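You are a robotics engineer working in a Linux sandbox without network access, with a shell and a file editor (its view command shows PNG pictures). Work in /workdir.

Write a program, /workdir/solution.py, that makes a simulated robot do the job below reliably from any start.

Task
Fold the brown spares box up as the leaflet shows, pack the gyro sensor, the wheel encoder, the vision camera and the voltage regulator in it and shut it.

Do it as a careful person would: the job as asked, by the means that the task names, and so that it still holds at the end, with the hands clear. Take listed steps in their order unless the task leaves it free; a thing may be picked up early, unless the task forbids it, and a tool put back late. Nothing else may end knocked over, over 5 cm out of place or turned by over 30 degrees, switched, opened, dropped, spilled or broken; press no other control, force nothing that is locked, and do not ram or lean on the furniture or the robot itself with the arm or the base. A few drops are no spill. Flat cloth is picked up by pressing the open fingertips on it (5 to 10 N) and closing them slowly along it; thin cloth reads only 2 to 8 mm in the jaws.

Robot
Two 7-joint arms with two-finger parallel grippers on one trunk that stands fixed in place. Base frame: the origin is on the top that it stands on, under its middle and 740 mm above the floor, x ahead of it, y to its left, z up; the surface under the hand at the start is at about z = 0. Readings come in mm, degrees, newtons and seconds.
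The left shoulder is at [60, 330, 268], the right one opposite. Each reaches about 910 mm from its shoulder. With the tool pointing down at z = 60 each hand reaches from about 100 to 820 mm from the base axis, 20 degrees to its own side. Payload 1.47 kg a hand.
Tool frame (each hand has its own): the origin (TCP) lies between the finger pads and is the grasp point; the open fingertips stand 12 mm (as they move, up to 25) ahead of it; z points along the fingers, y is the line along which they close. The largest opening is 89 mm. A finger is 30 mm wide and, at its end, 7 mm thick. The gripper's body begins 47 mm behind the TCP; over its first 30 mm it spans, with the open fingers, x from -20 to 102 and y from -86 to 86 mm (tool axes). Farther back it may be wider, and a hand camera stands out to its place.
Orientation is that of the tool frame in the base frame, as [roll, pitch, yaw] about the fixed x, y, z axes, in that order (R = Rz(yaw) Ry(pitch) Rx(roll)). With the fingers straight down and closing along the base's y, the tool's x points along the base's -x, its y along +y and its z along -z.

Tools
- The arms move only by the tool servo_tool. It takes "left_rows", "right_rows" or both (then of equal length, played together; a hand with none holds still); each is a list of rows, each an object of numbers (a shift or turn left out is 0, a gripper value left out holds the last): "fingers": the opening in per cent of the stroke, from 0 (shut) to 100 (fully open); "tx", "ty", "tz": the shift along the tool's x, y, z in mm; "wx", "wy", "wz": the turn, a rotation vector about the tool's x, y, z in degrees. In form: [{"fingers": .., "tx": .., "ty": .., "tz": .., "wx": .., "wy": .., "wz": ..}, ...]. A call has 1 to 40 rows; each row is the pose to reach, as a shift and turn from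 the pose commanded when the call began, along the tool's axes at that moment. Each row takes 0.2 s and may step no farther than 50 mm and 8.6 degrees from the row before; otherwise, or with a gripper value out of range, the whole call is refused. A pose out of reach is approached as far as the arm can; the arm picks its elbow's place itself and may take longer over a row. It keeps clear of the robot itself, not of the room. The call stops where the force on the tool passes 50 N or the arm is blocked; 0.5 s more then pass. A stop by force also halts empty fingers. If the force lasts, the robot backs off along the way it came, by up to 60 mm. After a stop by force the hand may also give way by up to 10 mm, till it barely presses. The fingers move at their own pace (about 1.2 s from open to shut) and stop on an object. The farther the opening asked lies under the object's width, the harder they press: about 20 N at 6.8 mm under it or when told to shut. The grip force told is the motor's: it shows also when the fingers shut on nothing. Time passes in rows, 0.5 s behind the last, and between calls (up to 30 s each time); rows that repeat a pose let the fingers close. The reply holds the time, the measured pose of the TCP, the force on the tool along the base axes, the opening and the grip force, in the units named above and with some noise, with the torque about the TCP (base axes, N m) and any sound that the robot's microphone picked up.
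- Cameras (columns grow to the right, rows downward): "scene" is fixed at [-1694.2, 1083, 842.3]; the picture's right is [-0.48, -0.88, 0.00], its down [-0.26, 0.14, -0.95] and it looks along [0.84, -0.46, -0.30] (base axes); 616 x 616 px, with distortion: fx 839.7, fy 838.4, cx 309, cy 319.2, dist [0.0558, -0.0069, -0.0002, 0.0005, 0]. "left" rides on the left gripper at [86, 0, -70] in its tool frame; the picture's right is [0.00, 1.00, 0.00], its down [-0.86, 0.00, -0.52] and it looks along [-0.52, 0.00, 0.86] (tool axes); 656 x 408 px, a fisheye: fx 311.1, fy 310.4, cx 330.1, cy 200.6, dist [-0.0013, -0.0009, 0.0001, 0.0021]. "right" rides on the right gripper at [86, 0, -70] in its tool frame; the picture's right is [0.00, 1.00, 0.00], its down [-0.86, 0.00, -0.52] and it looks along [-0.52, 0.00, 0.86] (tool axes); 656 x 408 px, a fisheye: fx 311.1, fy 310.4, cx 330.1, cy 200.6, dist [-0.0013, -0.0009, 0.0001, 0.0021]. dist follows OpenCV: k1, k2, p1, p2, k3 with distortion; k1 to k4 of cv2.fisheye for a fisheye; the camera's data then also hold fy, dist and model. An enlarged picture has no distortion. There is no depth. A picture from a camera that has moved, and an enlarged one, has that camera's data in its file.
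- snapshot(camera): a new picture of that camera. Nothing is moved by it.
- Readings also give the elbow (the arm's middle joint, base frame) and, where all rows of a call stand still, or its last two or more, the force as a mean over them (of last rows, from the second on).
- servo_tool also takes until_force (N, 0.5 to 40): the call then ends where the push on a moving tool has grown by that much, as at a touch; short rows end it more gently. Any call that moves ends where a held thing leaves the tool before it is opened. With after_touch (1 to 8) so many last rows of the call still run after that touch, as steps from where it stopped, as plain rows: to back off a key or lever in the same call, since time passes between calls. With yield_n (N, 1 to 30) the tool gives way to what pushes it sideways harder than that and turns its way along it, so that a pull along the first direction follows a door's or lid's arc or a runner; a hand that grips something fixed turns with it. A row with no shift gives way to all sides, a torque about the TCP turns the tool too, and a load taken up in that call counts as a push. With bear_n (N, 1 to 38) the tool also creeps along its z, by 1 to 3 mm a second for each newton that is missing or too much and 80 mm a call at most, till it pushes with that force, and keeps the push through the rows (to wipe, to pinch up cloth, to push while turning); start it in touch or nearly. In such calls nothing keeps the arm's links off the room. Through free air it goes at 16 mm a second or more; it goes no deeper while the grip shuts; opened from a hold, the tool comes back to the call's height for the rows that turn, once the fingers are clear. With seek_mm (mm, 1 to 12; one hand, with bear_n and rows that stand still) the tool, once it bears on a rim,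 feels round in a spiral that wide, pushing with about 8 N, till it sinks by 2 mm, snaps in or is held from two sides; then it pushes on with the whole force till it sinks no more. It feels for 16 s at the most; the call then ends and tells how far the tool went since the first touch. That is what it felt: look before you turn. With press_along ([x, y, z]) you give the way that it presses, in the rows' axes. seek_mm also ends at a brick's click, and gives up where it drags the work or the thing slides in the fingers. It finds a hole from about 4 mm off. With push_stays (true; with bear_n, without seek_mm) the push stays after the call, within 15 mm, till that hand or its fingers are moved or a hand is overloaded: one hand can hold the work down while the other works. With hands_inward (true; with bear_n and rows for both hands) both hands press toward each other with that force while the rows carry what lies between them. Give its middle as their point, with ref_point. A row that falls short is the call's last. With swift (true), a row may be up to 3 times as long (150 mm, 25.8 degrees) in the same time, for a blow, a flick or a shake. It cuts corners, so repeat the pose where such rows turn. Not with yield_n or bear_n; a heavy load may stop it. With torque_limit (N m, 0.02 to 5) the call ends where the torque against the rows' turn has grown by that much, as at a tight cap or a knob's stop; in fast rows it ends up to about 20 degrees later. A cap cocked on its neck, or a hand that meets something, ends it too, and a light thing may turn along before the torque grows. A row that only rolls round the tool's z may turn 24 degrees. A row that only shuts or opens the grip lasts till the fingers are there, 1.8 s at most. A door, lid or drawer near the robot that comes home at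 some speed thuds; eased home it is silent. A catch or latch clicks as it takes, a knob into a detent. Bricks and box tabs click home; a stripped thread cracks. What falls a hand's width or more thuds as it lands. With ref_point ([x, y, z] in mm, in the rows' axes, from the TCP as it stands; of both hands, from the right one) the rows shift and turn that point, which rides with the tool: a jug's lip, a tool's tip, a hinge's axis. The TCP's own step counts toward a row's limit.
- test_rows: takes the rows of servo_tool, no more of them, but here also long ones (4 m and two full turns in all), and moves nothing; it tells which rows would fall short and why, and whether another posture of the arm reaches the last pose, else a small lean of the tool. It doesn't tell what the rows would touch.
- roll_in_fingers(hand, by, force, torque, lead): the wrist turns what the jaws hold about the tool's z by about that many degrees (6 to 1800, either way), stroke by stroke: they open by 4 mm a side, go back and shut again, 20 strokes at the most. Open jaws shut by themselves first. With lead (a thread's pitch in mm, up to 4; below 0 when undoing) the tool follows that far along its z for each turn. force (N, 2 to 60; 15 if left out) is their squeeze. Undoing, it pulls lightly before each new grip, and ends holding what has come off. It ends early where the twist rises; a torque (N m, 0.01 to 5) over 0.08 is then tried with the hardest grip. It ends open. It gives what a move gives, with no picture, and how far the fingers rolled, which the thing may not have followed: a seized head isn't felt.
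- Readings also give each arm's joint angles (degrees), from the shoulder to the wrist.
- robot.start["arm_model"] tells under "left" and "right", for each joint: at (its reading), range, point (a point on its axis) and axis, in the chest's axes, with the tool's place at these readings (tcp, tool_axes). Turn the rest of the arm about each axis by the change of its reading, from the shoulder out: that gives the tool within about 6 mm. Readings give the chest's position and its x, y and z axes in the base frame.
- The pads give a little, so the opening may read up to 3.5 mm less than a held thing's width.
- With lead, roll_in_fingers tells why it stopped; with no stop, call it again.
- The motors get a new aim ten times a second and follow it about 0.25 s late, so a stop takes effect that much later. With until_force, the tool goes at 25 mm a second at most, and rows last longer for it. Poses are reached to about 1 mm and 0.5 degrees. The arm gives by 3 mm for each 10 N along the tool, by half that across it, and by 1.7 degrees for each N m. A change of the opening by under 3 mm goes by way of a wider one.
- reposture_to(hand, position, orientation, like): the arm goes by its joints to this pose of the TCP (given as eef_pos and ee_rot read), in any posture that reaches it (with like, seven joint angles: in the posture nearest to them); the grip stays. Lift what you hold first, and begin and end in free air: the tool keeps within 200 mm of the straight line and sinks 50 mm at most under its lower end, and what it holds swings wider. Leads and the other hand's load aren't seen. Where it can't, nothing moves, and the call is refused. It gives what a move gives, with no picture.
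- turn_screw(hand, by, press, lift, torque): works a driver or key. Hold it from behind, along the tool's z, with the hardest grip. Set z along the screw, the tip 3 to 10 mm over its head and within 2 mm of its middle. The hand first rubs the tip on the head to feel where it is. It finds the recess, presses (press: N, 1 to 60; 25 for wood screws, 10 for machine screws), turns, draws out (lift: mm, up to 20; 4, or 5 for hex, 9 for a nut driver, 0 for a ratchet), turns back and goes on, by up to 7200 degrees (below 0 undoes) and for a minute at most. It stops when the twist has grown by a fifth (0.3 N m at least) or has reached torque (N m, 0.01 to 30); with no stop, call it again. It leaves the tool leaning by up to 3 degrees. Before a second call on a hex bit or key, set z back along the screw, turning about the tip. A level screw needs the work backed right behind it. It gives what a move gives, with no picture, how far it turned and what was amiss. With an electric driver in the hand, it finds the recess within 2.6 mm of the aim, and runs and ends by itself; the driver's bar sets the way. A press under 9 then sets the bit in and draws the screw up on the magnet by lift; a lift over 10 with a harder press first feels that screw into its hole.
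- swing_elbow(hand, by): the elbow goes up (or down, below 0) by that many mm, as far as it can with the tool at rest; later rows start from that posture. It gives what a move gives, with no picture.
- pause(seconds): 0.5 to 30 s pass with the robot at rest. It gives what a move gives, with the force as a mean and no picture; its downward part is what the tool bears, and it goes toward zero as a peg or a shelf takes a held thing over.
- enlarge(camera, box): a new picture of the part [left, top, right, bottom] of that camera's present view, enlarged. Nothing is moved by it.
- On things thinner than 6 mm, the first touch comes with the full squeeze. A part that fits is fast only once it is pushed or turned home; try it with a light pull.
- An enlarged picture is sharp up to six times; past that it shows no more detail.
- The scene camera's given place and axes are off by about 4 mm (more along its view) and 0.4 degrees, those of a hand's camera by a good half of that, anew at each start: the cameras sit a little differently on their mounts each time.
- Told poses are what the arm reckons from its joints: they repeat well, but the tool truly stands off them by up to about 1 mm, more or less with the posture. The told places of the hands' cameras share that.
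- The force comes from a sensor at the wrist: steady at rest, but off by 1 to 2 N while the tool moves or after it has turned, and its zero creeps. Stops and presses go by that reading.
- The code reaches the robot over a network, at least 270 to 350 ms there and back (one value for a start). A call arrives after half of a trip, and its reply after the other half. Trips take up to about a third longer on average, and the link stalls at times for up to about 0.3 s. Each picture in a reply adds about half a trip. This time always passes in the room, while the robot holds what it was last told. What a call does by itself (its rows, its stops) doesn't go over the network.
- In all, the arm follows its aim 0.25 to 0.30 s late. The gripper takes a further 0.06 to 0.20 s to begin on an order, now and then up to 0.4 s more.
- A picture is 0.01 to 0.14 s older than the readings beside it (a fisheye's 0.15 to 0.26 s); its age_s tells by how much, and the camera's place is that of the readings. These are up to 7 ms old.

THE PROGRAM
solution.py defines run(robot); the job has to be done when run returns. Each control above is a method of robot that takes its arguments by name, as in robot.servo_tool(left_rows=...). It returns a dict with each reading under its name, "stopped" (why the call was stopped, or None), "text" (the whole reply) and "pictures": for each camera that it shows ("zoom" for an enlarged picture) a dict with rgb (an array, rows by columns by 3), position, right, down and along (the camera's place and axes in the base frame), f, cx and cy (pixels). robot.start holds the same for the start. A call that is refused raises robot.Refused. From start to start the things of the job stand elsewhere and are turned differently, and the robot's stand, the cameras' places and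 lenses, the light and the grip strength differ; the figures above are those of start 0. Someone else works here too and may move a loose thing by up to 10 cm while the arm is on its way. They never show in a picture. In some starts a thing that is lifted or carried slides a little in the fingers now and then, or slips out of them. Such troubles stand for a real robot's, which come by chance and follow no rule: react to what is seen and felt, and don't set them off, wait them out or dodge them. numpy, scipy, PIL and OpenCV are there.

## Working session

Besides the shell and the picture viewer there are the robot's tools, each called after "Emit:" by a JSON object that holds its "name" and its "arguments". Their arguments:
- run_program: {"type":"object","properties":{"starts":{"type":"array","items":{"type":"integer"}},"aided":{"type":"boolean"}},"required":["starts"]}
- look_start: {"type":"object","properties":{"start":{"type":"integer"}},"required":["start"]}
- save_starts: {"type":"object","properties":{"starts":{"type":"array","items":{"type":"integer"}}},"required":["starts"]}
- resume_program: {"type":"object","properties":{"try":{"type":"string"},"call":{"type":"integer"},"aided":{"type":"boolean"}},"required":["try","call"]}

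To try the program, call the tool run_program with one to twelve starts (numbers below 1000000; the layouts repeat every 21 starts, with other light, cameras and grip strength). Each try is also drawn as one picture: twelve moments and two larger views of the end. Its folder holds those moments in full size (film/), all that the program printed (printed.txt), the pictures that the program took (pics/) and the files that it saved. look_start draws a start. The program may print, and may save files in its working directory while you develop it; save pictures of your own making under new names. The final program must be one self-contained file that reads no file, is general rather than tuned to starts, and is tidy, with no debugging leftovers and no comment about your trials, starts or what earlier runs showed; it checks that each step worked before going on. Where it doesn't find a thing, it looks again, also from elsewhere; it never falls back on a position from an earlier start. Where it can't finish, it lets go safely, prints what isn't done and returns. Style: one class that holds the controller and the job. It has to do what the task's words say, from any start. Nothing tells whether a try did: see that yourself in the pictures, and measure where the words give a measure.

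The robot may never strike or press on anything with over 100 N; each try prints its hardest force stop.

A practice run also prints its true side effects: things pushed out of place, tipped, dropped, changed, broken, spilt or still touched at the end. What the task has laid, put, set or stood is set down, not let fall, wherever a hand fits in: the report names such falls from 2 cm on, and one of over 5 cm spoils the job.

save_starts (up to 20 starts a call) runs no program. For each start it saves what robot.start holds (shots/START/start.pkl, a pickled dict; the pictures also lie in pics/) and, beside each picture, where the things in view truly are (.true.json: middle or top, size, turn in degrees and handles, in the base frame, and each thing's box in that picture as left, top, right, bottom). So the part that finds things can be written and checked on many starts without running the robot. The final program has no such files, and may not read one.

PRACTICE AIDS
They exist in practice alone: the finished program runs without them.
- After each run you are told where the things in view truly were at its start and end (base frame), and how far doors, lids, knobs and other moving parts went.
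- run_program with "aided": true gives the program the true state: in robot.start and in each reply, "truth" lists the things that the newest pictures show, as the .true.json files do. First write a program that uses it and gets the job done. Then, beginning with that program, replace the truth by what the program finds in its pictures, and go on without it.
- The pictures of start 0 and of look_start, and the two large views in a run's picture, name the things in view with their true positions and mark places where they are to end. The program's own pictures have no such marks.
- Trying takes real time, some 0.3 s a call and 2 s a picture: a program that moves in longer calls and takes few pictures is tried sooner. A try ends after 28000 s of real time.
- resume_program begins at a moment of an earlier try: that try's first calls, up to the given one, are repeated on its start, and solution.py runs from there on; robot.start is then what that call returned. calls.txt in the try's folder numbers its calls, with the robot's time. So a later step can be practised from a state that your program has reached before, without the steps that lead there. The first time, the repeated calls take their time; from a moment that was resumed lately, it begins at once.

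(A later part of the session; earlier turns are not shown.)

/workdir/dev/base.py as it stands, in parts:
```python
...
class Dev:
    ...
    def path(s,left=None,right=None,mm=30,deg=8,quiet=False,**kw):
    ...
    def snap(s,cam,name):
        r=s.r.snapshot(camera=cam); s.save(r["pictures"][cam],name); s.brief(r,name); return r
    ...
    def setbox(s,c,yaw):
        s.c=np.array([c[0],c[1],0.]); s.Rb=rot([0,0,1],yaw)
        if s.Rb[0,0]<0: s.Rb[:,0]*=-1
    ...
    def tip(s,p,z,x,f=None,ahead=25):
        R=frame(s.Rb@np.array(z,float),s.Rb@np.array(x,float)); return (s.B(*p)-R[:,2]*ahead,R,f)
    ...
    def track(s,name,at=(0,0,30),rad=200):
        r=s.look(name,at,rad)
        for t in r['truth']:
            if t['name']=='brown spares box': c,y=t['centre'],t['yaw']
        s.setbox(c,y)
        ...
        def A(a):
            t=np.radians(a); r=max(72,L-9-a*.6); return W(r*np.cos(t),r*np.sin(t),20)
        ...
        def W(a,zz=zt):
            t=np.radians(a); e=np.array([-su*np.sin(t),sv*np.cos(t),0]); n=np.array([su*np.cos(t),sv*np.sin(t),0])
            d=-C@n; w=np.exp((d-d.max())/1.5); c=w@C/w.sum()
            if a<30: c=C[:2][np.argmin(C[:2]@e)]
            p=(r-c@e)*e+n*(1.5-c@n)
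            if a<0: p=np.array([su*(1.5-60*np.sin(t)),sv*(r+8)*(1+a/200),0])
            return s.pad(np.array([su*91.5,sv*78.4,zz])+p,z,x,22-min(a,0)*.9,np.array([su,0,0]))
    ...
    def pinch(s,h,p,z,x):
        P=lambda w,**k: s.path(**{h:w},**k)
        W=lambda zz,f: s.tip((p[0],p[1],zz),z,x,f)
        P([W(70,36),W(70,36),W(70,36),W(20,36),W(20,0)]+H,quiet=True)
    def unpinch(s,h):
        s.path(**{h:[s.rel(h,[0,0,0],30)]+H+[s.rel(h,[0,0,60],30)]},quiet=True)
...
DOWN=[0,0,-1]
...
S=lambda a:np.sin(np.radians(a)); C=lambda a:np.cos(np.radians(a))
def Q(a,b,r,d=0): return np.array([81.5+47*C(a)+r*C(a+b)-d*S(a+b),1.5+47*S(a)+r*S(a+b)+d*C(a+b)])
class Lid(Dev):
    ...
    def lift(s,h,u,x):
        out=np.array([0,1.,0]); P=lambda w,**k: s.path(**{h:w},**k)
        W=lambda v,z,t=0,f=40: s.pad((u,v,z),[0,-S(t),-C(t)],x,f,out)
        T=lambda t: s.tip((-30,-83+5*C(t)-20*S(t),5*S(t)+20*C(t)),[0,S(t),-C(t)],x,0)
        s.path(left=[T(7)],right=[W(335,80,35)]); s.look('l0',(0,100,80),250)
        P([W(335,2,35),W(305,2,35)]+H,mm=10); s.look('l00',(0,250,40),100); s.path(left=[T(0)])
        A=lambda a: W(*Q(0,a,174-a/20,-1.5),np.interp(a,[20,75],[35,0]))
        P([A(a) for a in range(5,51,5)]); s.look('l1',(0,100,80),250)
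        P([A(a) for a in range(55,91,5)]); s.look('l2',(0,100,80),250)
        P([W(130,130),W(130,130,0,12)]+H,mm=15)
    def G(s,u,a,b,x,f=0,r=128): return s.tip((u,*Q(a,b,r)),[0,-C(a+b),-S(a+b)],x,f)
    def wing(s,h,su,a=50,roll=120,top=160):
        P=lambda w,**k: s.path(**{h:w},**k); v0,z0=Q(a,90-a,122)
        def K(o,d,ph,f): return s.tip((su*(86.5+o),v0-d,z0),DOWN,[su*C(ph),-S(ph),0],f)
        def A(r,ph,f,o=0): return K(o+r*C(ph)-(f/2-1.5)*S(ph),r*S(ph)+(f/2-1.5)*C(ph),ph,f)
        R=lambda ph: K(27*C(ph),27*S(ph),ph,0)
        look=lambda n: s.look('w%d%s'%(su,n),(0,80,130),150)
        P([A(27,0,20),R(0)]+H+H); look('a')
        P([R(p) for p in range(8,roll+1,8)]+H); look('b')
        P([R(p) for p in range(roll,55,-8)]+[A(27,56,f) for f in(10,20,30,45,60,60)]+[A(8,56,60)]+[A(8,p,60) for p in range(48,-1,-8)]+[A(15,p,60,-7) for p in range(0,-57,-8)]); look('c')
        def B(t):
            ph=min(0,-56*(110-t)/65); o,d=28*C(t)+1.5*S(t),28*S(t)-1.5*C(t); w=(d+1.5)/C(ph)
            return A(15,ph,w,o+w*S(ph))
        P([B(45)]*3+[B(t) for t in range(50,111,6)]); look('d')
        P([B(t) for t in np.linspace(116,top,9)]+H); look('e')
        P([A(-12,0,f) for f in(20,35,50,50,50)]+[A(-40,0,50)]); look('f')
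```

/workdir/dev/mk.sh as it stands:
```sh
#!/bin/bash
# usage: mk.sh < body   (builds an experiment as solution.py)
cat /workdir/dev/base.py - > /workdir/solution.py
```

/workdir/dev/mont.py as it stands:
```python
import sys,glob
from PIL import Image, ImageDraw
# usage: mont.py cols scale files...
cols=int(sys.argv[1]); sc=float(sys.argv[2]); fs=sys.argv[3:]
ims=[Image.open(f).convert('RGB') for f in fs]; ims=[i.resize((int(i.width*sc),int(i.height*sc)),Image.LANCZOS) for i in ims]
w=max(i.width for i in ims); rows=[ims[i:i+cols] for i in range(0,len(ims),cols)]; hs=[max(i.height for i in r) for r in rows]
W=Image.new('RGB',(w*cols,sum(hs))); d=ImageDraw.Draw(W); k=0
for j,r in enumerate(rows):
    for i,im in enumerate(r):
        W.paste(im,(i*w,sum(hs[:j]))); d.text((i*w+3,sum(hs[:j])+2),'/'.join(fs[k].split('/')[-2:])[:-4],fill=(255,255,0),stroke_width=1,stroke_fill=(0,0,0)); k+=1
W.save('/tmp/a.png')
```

Emit:
{"name": "resume_program", "arguments": {"try": "037_start16", "call": 130, "aided": true}}

```text
start 16: the program ran to its end; ended at 382 s after 40 calls; force stops 0; side effects: spares box is still touched; picture: runs/040_start16/film.png
truly, at the start (base frame, mm): brown spares box middle [165.0, -144.0, 2.0], turned -167.0 degrees; gyro sensor middle [47.0, 162.0, 17.0], turned -100.0 degrees; brown spares box inside top [165.0, -146.0, 3.0], turned -167.0 degrees; wheel encoder middle [119.0, 192.0, 17.0], turned -93.0 degrees; vision camera middle [191.0, 162.0, 18.0], turned -86.0 degrees; voltage regulator middle [263.0, 198.0, 17.0], turned -79.0 degrees; leaflet middle [527.0, -124.0, 133.0], turned -82.0 degrees; brown spares box left front ear middle [253.0, -13.0, 2.0], turned to -0.0 degrees (shut 90.0, open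 0.0); brown spares box left side middle [277.0, -118.0, 2.0], turned to 0.0 degrees (shut 90.0, open 0.0); brown spares box left back ear middle [301.0, -220.0, 2.0], turned to 0.0 degrees (shut 90.0, open 0.0); brown spares box front wall middle [141.0, -41.0, 2.0], turned to -0.0 degrees (shut 90.0, open 0.0); brown spares box wall top middle [135.0, -15.0, 2.0], turned to -0.0 degrees (shut 90.0, open 0.0); brown spares box inner wall middle [129.0, 11.0, 2.0], turned to 0.0 degrees (shut 90.0, open 0.0); spares board middle [155.0, 180.0, 5.0], turned -90.0 degrees
truly, at the end (base frame, mm): brown spares box middle [194.0, 9.0, 1.0], turned 176.0 degrees; gyro sensor middle [47.0, 162.0, 17.0], turned -100.0 degrees; brown spares box inside top [194.0, 8.0, 3.0], turned 176.0 degrees; wheel encoder middle [119.0, 192.0, 17.0], turned -93.0 degrees; vision camera middle [191.0, 162.0, 18.0], turned -86.0 degrees; voltage regulator middle [263.0, 198.0, 17.0], turned -79.0 degrees; brown spares box inner wall middle [200.0, 84.0, 26.0], turned to 95.8 degrees (shut 90.0, open 0.0); brown spares box front wall middle [200.0, 91.0, 25.0], turned to 89.4 degrees (shut 90.0, open 0.0); brown spares box wall top middle [200.0, 88.0, 49.0], turned to 83.2 degrees (shut 90.0, open 0.0); brown spares box left side middle [286.0, 3.0, 25.0], turned to 89.9 degrees (shut 90.0, open 0.0); brown spares box left front ear middle [262.0, 83.0, 25.0], turned to 89.6 degrees (shut 90.0, open 0.0); brown spares box left lid wing middle [278.0, -129.0, 110.0], turned to 67.8 degrees (shut 90.0, open 0.0); brown spares box left back ear middle [254.0, -74.0, 25.0], turned to 87.7 degrees (shut 90.0, open 0.0); brown spares box right side middle [103.0, 16.0, 25.0], turned to 89.9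 degrees (shut 90.0, open 0.0); brown spares box back wall middle [187.0, -91.0, 15.0], turned to 36.2 degrees (shut 90.0, open 0.0); brown spares box lid flap middle [181.0, -173.0, 189.0], turned to -8.2 degrees (shut 90.0, open 0.0)
truly, parts that move: brown spares box left front ear turns from 90 (shut) to 0 (open) degrees: -0 at the start, -0 to 90 on the way, 89.6 at the end; brown spares box left side turns from 90 (shut) to 0 (open) degrees: 0 at the start, 0 to 90 on the way, 89.9 at the end; brown spares box left back ear turns from 90 (shut) to 0 (open) degrees: 0 at the start, 0 to 87.8 on the way, 87.7 at the end; brown spares box front wall turns from 90 (shut) to 0 (open) degrees: -0 at the start, -0 to 90.5 on the way, 89.4 at the end; brown spares box wall top turns from 90 (shut) to 0 (open) degrees: -0 at the start, -0 to 83.6 on the way, 83.2 at the end; brown spares box inner wall turns from 90 (shut) to 0 (open) degrees: 0 at the start, 0 to 97 on the way, 95.8 at the end; brown spares box right front ear turns from 90 (shut) to 0 (open) degrees: 89.6 at the start, 89.6 to 90 on the way, 89.6 at the end; brown spares box right side turns from 90 (shut) to 0 (open) degrees: 90 at the start, 89.9 to 90 on the way, 89.9 at the end
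  T a box [203.0, 10.0, 2.0] y-180.0 t0 WT=84 IW=97 FW=90 RFE=90 LFE=90 RS=90 LS=90 RBE=87 LBE=88
 305 l tip [-29.8 -80.5  20.5] F [-0.5  0.3  0.6] w 9.7 q 68,-20,-5,175,3,19,59
 305 r tip [ 50.  317.9  91.2] F [-0.3 -0.5 -0.2] w 40.0 q -20,-37,-12,172,25,64,-43
  T l0 box [201.0, 11.0, 11.0] y-180.0 t6
 310 r tip [ 50.8 289.4  13.5] F [0.6 1.9 3.6] w 40.0 q -6,-18,-12,175,45,42,-57
  T l00 box [201.0, 11.0, 11.0] y-180.0 t6 L=-2
 312 l tip [-29.3 -78.8  20.3] F [-0.1 -0.5  0. ] w 9.7 q 65,-16,0,169,0,26,65
 315 r tip [ 50.  220.4 136.5] F [-0.6  1.3 -0.2] w 40.5 q -2,-60,18,171,34,69,-5
  T l1 box [203.0, 10.0, 4.0] y-179.0 t1 LF=3 L=25
 318 r tip [ 50.6 110.4 170.7] F [-0.5  0.9  0.1] w 40.0 q -3,-47,46,149,33,71,19
  T l2 box [202.0, 10.0, 4.0] y-180.0 t1 L=59
 321 r tip [ 51.9 123.7 131. ] F [0.5 1.  2.6] w 12.7 q -3,-46,49,155,36,64,17
 323 r tip [ 52.3 125.6 123.3] F [1.4 0.7 2.7] w 12.7 q -3,-45,49,156,37,62,17
 326 r tip [ 49.2 128.4 129.2] F [2.  0.4 1.1] w 4.1 q -2,-46,48,156,37,64,17
 328 r tip [ 49.  115.9 160.7] F [ 2.4  2.6 -2.8] w 3.6 q -2,-47,46,151,34,69,19
  T b box [200.0, 9.0, 7.0] y180.0 t3 LF=-14 L=53
 331 r tip [ 48.7  80.9 174.7] F [ 3.   3.9 -1.6] w 3.6 q -4,-44,50,145,33,70,24
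  T c box [200.0, 11.0, 6.0] y180.0 t2 L=10
 337 r tip [ 49.2 111.3 164.6] F [0.3 0.2 0.3] w 79.9 q -2,-47,46,151,34,69,19
  T d box [201.0, 10.0, 2.0] y-180.0 t1 LF=0 L=37
 349 l tip [8.9 2.3 2.2] F [-1.4 -2.8 29.7] w 0.0 q 126,4,-55,157,89,10,-14
 350 l tip [9.  2.4 2.4] F [ 1.4  0.7 24.5] w 0.0 q 126,4,-55,157,89,10,-15
  T e box [200.0, 11.0, 1.0] y-180.0 t0 IW=96 L=43
 354 r tip [112.4 111.5 159.3] F [ 1.2  0.5 -0.1] w 3.2 q -12,-35,50,144,29,62,17
  T w1a box [200.0, 11.0, 1.0] y-180.0 t0 BW=48
 360 r tip [ 74.1  88.1 160.6] F [6.2 0.7 1.1] w 3.2 q 15,-29,31,147,17,58,-84
  T w1b box [199.0, 11.0, 1.0] y180.0 t0 LLW=120 LF=-21 BW=51
 369 r tip [112.9 108.  160.4] F [ 8.4  0.8 -0.3] w 59.6 q -24,-45,58,143,40,69,64
  T w1c box [195.0, 9.0, 1.0] y177.0 t0 LLW=79 BW=48
 373 r tip [ 92.3  99.  159.8] F [2.6 0.3 0.6] w 28.4 q -9,-38,50,145,32,64,19
  T w1d box [194.0, 9.0, 1.0] y176.0 t0 LLW=82 BW=38
 378 r tip [ 75.2 106.4 159.6] F [ 3.8  0.5 -0.1] w 12.0 q -6,-42,48,148,33,66,18
  T w1e box [194.0, 9.0, 1.0] y176.0 t0 LLW=118 LF=-8
 381 r tip [ 44.7  88.1 158.5] F [ 0.2 -0.1  0.2] w 49.6 q -2,-46,50,149,36,68,22
  T w1f box [194.0, 9.0, 1.0] y176.0 t0 LLW=68 BW=36
```

```bash
cd /workdir; r=runs/040_start16; python3 dev/mont.py 3 0.7 $r/l2.png $r/b.png $r/d.png $r/w1a.png $r/w1c.png $r/w1e.png
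```

```text
(no output)
```

View /tmp/a.png

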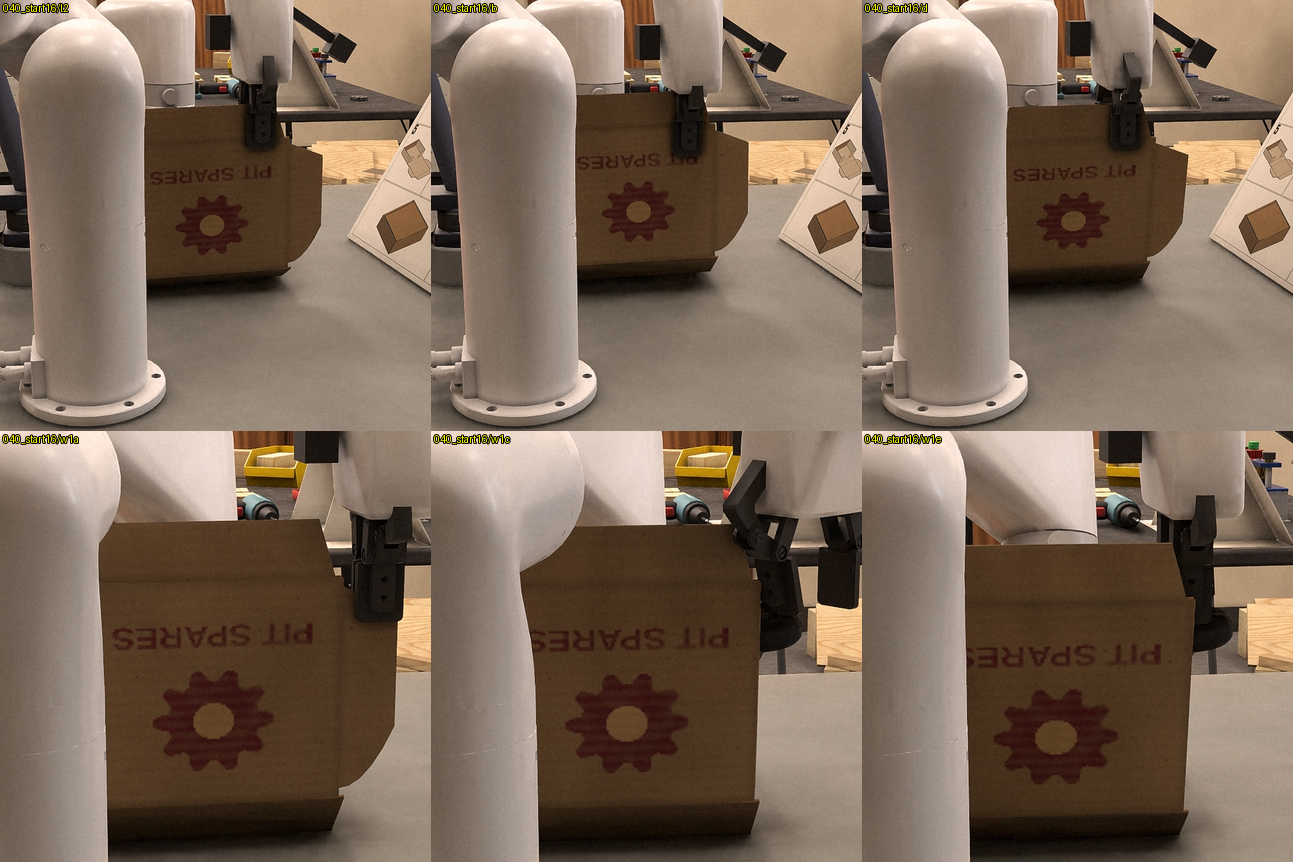

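```bash
cd /workdir
python3 - <<'E'
s=open('/workdir/dev/base.py').read()
a=s.index("        P([A(a) for a in range(5,51,5)])"); b=s.index("    def G(s,u")
s=s[:a]+'''        P([A(a) for a in range(5,86,5)]+[W(120,178),W(126,178,0,12)]+H+[W(126,160,0,12)],mm=20); s.look('l2',(0,100,80),250)
'''+s[b:]
s=s.replace("; s.look('l0',(0,100,80),250)","").replace("; s.look('l00',(0,250,40),100)","").replace("s.tip((-30,-83+5","s.tip((s.lu,-83+5")
a=s.index("    def wing(s,h,su")
s=s[:a]+'''    def wing(s,h,su,a=50,roll=108):
        P=lambda w,**k: s.path(**{h:w},**k); v0,z0=Q(a,90-a,122)
        R=lambda ph,f=0,dz=0,r=27: s.tip((su*(86.5+r*C(ph)),v0-r*S(ph),z0+dz),DOWN,[su*C(ph),-S(ph),0],f)
        look=lambda n: s.look('w%d%s'%(su,n),(0,80,100),200)
        P([R(0,70,80),R(0,70,80,36),R(0,70,5,36),R(0,14,5,36)]+H+[R(0,14),R(0)]+H); look('a')
        P([R(p) for p in np.linspace(8,roll,14)]+H); look('b')
        P([R(p) for p in np.linspace(roll,50,8)]+[R(50,25)]+H+[R(50,25,80)],quiet=True); look('c')
    def lidflap(s,h,u,x):
        P=lambda w,**k: s.path(**{h:w},**k)
        def K(a,A,t,f=0,r=14): v,z=Q(a,A-a,153); return s.tip((u,v-r*S(t),z+r*C(t)),[0,S(t),-C(t)],x,f)
        look=lambda n: s.look('f'+n,(0,130,100),200)
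        P([K(50,88,0,80,50),K(50,88,0,80),K(50,90,0,0)]+H+H); look('a')
        P([K(50-5*k,90-72*k,42*k) for k in np.linspace(0,1,14)]+H); look('b')
        P([K(45,18+42*k,42-17*k) for k in np.linspace(0,1,8)]+[K(45,60,25,50)]+H+[K(45,60,25,50,70)],quiet=True); look('c')
'''
open('/workdir/dev/base.py','w').write(s)
E
dev/mk.sh <<'E'
def run(robot):
    d=s=Lid(robot); x=[1,0,0]; d.setbox([205,-168],180); d.unpinch('left'); d.lu=0; d.pinch('left',(0,-78),DOWN,x); d.setbox([207,5],180)
    d.path(left=[d.tip((0,-78,20),DOWN,x,0)],mm=15,quiet=True); d.track('a')
    d.lift('right',50,x); P=lambda w,**k: d.path(right=w,**k); G=lambda a,b,f=0,r=131: d.G(50,a,b,x,f,r)
    P([G(35,55)]+H)
    if d.last['right_gripper_width']<1: return
    P([G(a,90-a) for a in (45,54,63,72,81,88,96)]+H,mm=8); d.look('c',(0,100,80),250)
    P([G(a,90-a) for a in (80,65,50)]+[G(50,40,30)]+H+[G(50,40,30,202)],mm=12); d.track('d',(0,100,80),250)
    d.wing('right',1); P([d.tip((0,100,245),DOWN,[0,-1,0],70)],quiet=True); d.wing('right',-1); P([d.tip((0,100,245),DOWN,[0,-1,0],70)],quiet=True)
    d.lidflap('right',45,x); d.snap('left','g')
E
```

```text
(no output)
```

Emit:
{"name": "resume_program", "arguments": {"try": "037_start16", "call": 130, "aided": true}}

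```text
start 16: the program ran to its end; ended at 395 s after 36 calls; force stops 0; side effects: spares box front is still touched; spares box inner is still touched; picture: runs/041_start16/film.png
truly, at the start (base frame, mm): brown spares box middle [165.0, -144.0, 2.0], turned -167.0 degrees; gyro sensor middle [47.0, 162.0, 17.0], turned -100.0 degrees; brown spares box inside top [165.0, -146.0, 3.0], turned -167.0 degrees; wheel encoder middle [119.0, 192.0, 17.0], turned -93.0 degrees; vision camera middle [191.0, 162.0, 18.0], turned -86.0 degrees; voltage regulator middle [263.0, 198.0, 17.0], turned -79.0 degrees; leaflet middle [527.0, -124.0, 133.0], turned -82.0 degrees; brown spares box left front ear middle [253.0, -13.0, 2.0], turned to -0.0 degrees (shut 90.0, open 0.0); brown spares box left side middle [277.0, -118.0, 2.0], turned to 0.0 degrees (shut 90.0, open 0.0); brown spares box left back ear middle [301.0, -220.0, 2.0], turned to 0.0 degrees (shut 90.0, open 0.0); brown spares box front wall middle [141.0, -41.0, 2.0], turned to -0.0 degrees (shut 90.0, open 0.0); brown spares box wall top middle [135.0, -15.0, 2.0], turned to -0.0 degrees (shut 90.0, open 0.0); brown spares box inner wall middle [129.0, 11.0, 2.0], turned to 0.0 degrees (shut 90.0, open 0.0); spares board middle [155.0, 180.0, 5.0], turned -90.0 degrees
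truly, at the end (base frame, mm): brown spares box middle [206.0, 4.0, 2.0], turned -180.0 degrees; gyro sensor middle [47.0, 162.0, 17.0], turned -100.0 degrees; brown spares box inside top [206.0, 2.0, 3.0], turned -180.0 degrees; wheel encoder middle [119.0, 192.0, 17.0], turned -93.0 degrees; vision camera middle [191.0, 162.0, 18.0], turned -86.0 degrees; voltage regulator middle [263.0, 198.0, 17.0], turned -79.0 degrees; brown spares box wall top middle [206.0, 82.0, 50.0], turned to 83.3 degrees (shut 90.0, open 0.0); brown spares box inner wall middle [206.0, 79.0, 27.0], turned to 97.2 degrees (shut 90.0, open 0.0); brown spares box front wall middle [206.0, 86.0, 26.0], turned to 89.6 degrees (shut 90.0, open 0.0); brown spares box left front ear middle [269.0, 83.0, 26.0], turned to 89.6 degrees (shut 90.0, open 0.0); spares board middle [155.0, 180.0, 5.0], turned -90.0 degrees; brown spares box left side middle [298.0, 4.0, 26.0], turned to 89.9 degrees (shut 90.0, open 0.0); brown spares box right side middle [115.0, 4.0, 25.0], turned to 89.9 degrees (shut 90.0, open 0.0); brown spares box left back ear middle [271.0, -75.0, 25.0], turned to 87.5 degrees (shut 90.0, open 0.0); brown spares box right back ear middle [141.0, -76.0, 25.0], turned to 86.7 degrees (shut 90.0, open 0.0); brown spares box back wall middle [206.0, -101.0, 6.0], turned to 10.1 degrees (shut 90.0, open 0.0)
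truly, parts that move: brown spares box left front ear turns from 90 (shut) to 0 (open) degrees: -0 at the start, -0 to 90 on the way, 89.6 at the end; brown spares box left side turns from 90 (shut) to 0 (open) degrees: 0 at the start, 0 to 90 on the way, 89.9 at the end; brown spares box left back ear turns from 90 (shut) to 0 (open) degrees: 0 at the start, 0 to 87.6 on the way, 87.5 at the end; brown spares box front wall turns from 90 (shut) to 0 (open) degrees: -0 at the start, -0 to 90.5 on the way, 89.6 at the end; brown spares box wall top turns from 90 (shut) to 0 (open) degrees: -0 at the start, -0 to 83.6 on the way, 83.3 at the end; brown spares box inner wall turns from 90 (shut) to 0 (open) degrees: 0 at the start, 0 to 97.2 on the way, 97.2 at the end; brown spares box right front ear turns from 90 (shut) to 0 (open) degrees: 89.6 at the start, 89.6 to 90 on the way, 89.6 at the end; brown spares box right side turns from 90 (shut) to 0 (open) degrees: 90 at the start, 89.9 to 90 on the way, 89.9 at the end
  T a box [207.0, 4.0, 2.0] y-180.0 t0 WT=83 IW=97 FW=90 LFE=90 RFE=90 LS=90 RS=90 LBE=88 RBE=87
 312 l tip [  1.1 -80.3  20.4] F [ 0.1 -0.2  0.2] w 9.7 q 65,-15,-8,171,4,18,52
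 312 r tip [ 49.9 318.4  90.6] F [-0.4 -0.3 -0.7] w 40.0 q -20,-34,-12,170,25,64,-44
 316 r tip [ 50.8 289.4  13.5] F [0.6 2.9 4.1] w 40.0 q -7,-16,-12,174,44,43,-58
 317 l tip [  0.2 -78.7  20.2] F [ 0.4 -1.4  0.1] w 9.7 q 62,-11,-3,165,-1,26,60
 323 r tip [ 51.5 120.3 161.7] F [0.2 0.4 2.4] w 12.5 q -2,-47,44,152,33,69,17
  T l2 box [206.0, 4.0, 2.0] y-180.0 t0 LF=1 L=80
 326 r tip [ 50.8 120.8 159.2] F [-1.   1.   0.4] w 3.2 q -3,-48,45,152,34,69,17
 329 r tip [ 51.2  77.5 178.7] F [-1.1  2.9 -1.1] w 4.3 q -5,-43,49,144,33,70,22
  T c box [207.0, 4.0, 5.0] y-180.0 t2 LF=-14 L=62
 334 r tip [ 51.1 112.7 239.4] F [-0.4 -0.  -0.2] w 30.0 q -4,-49,38,141,28,81,19
  T d box [207.0, 4.0, 2.0] y-180.0 t0
 341 r tip [115.  112.1 159.4] F [-0.3 -0.   0.2] w 0.0 q -12,-33,49,144,27,62,17
  T w1a box [207.0, 4.0, 2.0] y-180.0 t0
 346 r tip [ 79.2  86.8 159.7] F [-0.1 -0.1  0.1] w 0.0 q 13,-27,32,146,17,58,-74
  T w1b box [206.0, 4.0, 2.0] y-180.0 t0
  T w1c box [206.0, 4.0, 2.0] y-180.0 t0
 363 r tip [-112.1  111.7  158.7] F [ 0.1 -0.1  0.9] w 0.0 q 55,-55,23,163,20,71,-117
  T w-1a box [206.0, 4.0, 2.0] y-180.0 t0
 368 r tip [-77.4  85.9 159.5] F [-0.4 -0.4  0.3] w 0.0 q 24,-58,43,157,36,75,-31
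  T w-1b box [206.0, 4.0, 2.0] y-180.0 t0
  T w-1c box [206.0, 4.0, 2.0] y-180.0 t0
 383 r tip [ 45.7 111.8 204.1] F [-0.2 -0.  -0.2] w 0.0 q -8,-53,44,145,35,80,15
  T fa box [206.0, 4.0, 2.0] y-180.0 t0
 388 r tip [ 45.5 250.9  92.1] F [-0.4 -0.   0.3] w 0.0 q -24,-50,80,153,17,71,26
  T fb box [206.0, 4.0, 2.0] y-180.0 t0 LF=0 L=25
  T fc box [206.0, 4.0, 2.0] y-180.0 t0
  T g box [206.0, 4.0, 2.0] y-180.0 t0 BW=10
```

```bash
cd /workdir; ls; ls dev runs | head -100
```

```text
dev
pics
runs
shots
solution.py
start0
dev:
base.py
cam.py
fitc.py
guard.py
guardE.pkl
kin.py
mk.sh
mont.py
srch.py

runs:
003_start1
004_start8
005_start8
006_start8
007_start8
008_start8
009_start8
010_start4
011_start4
012_start4
013_start4
014_start4
015_start4
016_start4
017_start4
018_start4
019_start4
020_start16
021_start16
022_start16
023_start16
024_start16
025_start16
026_start16
027_start16
028_start16
029_start16
030_start16
031_start16
032_start8
033_start16
034_start16
035_start16
036_start16
037_start16
038_start16
039_start16
040_start16
041_start16
```

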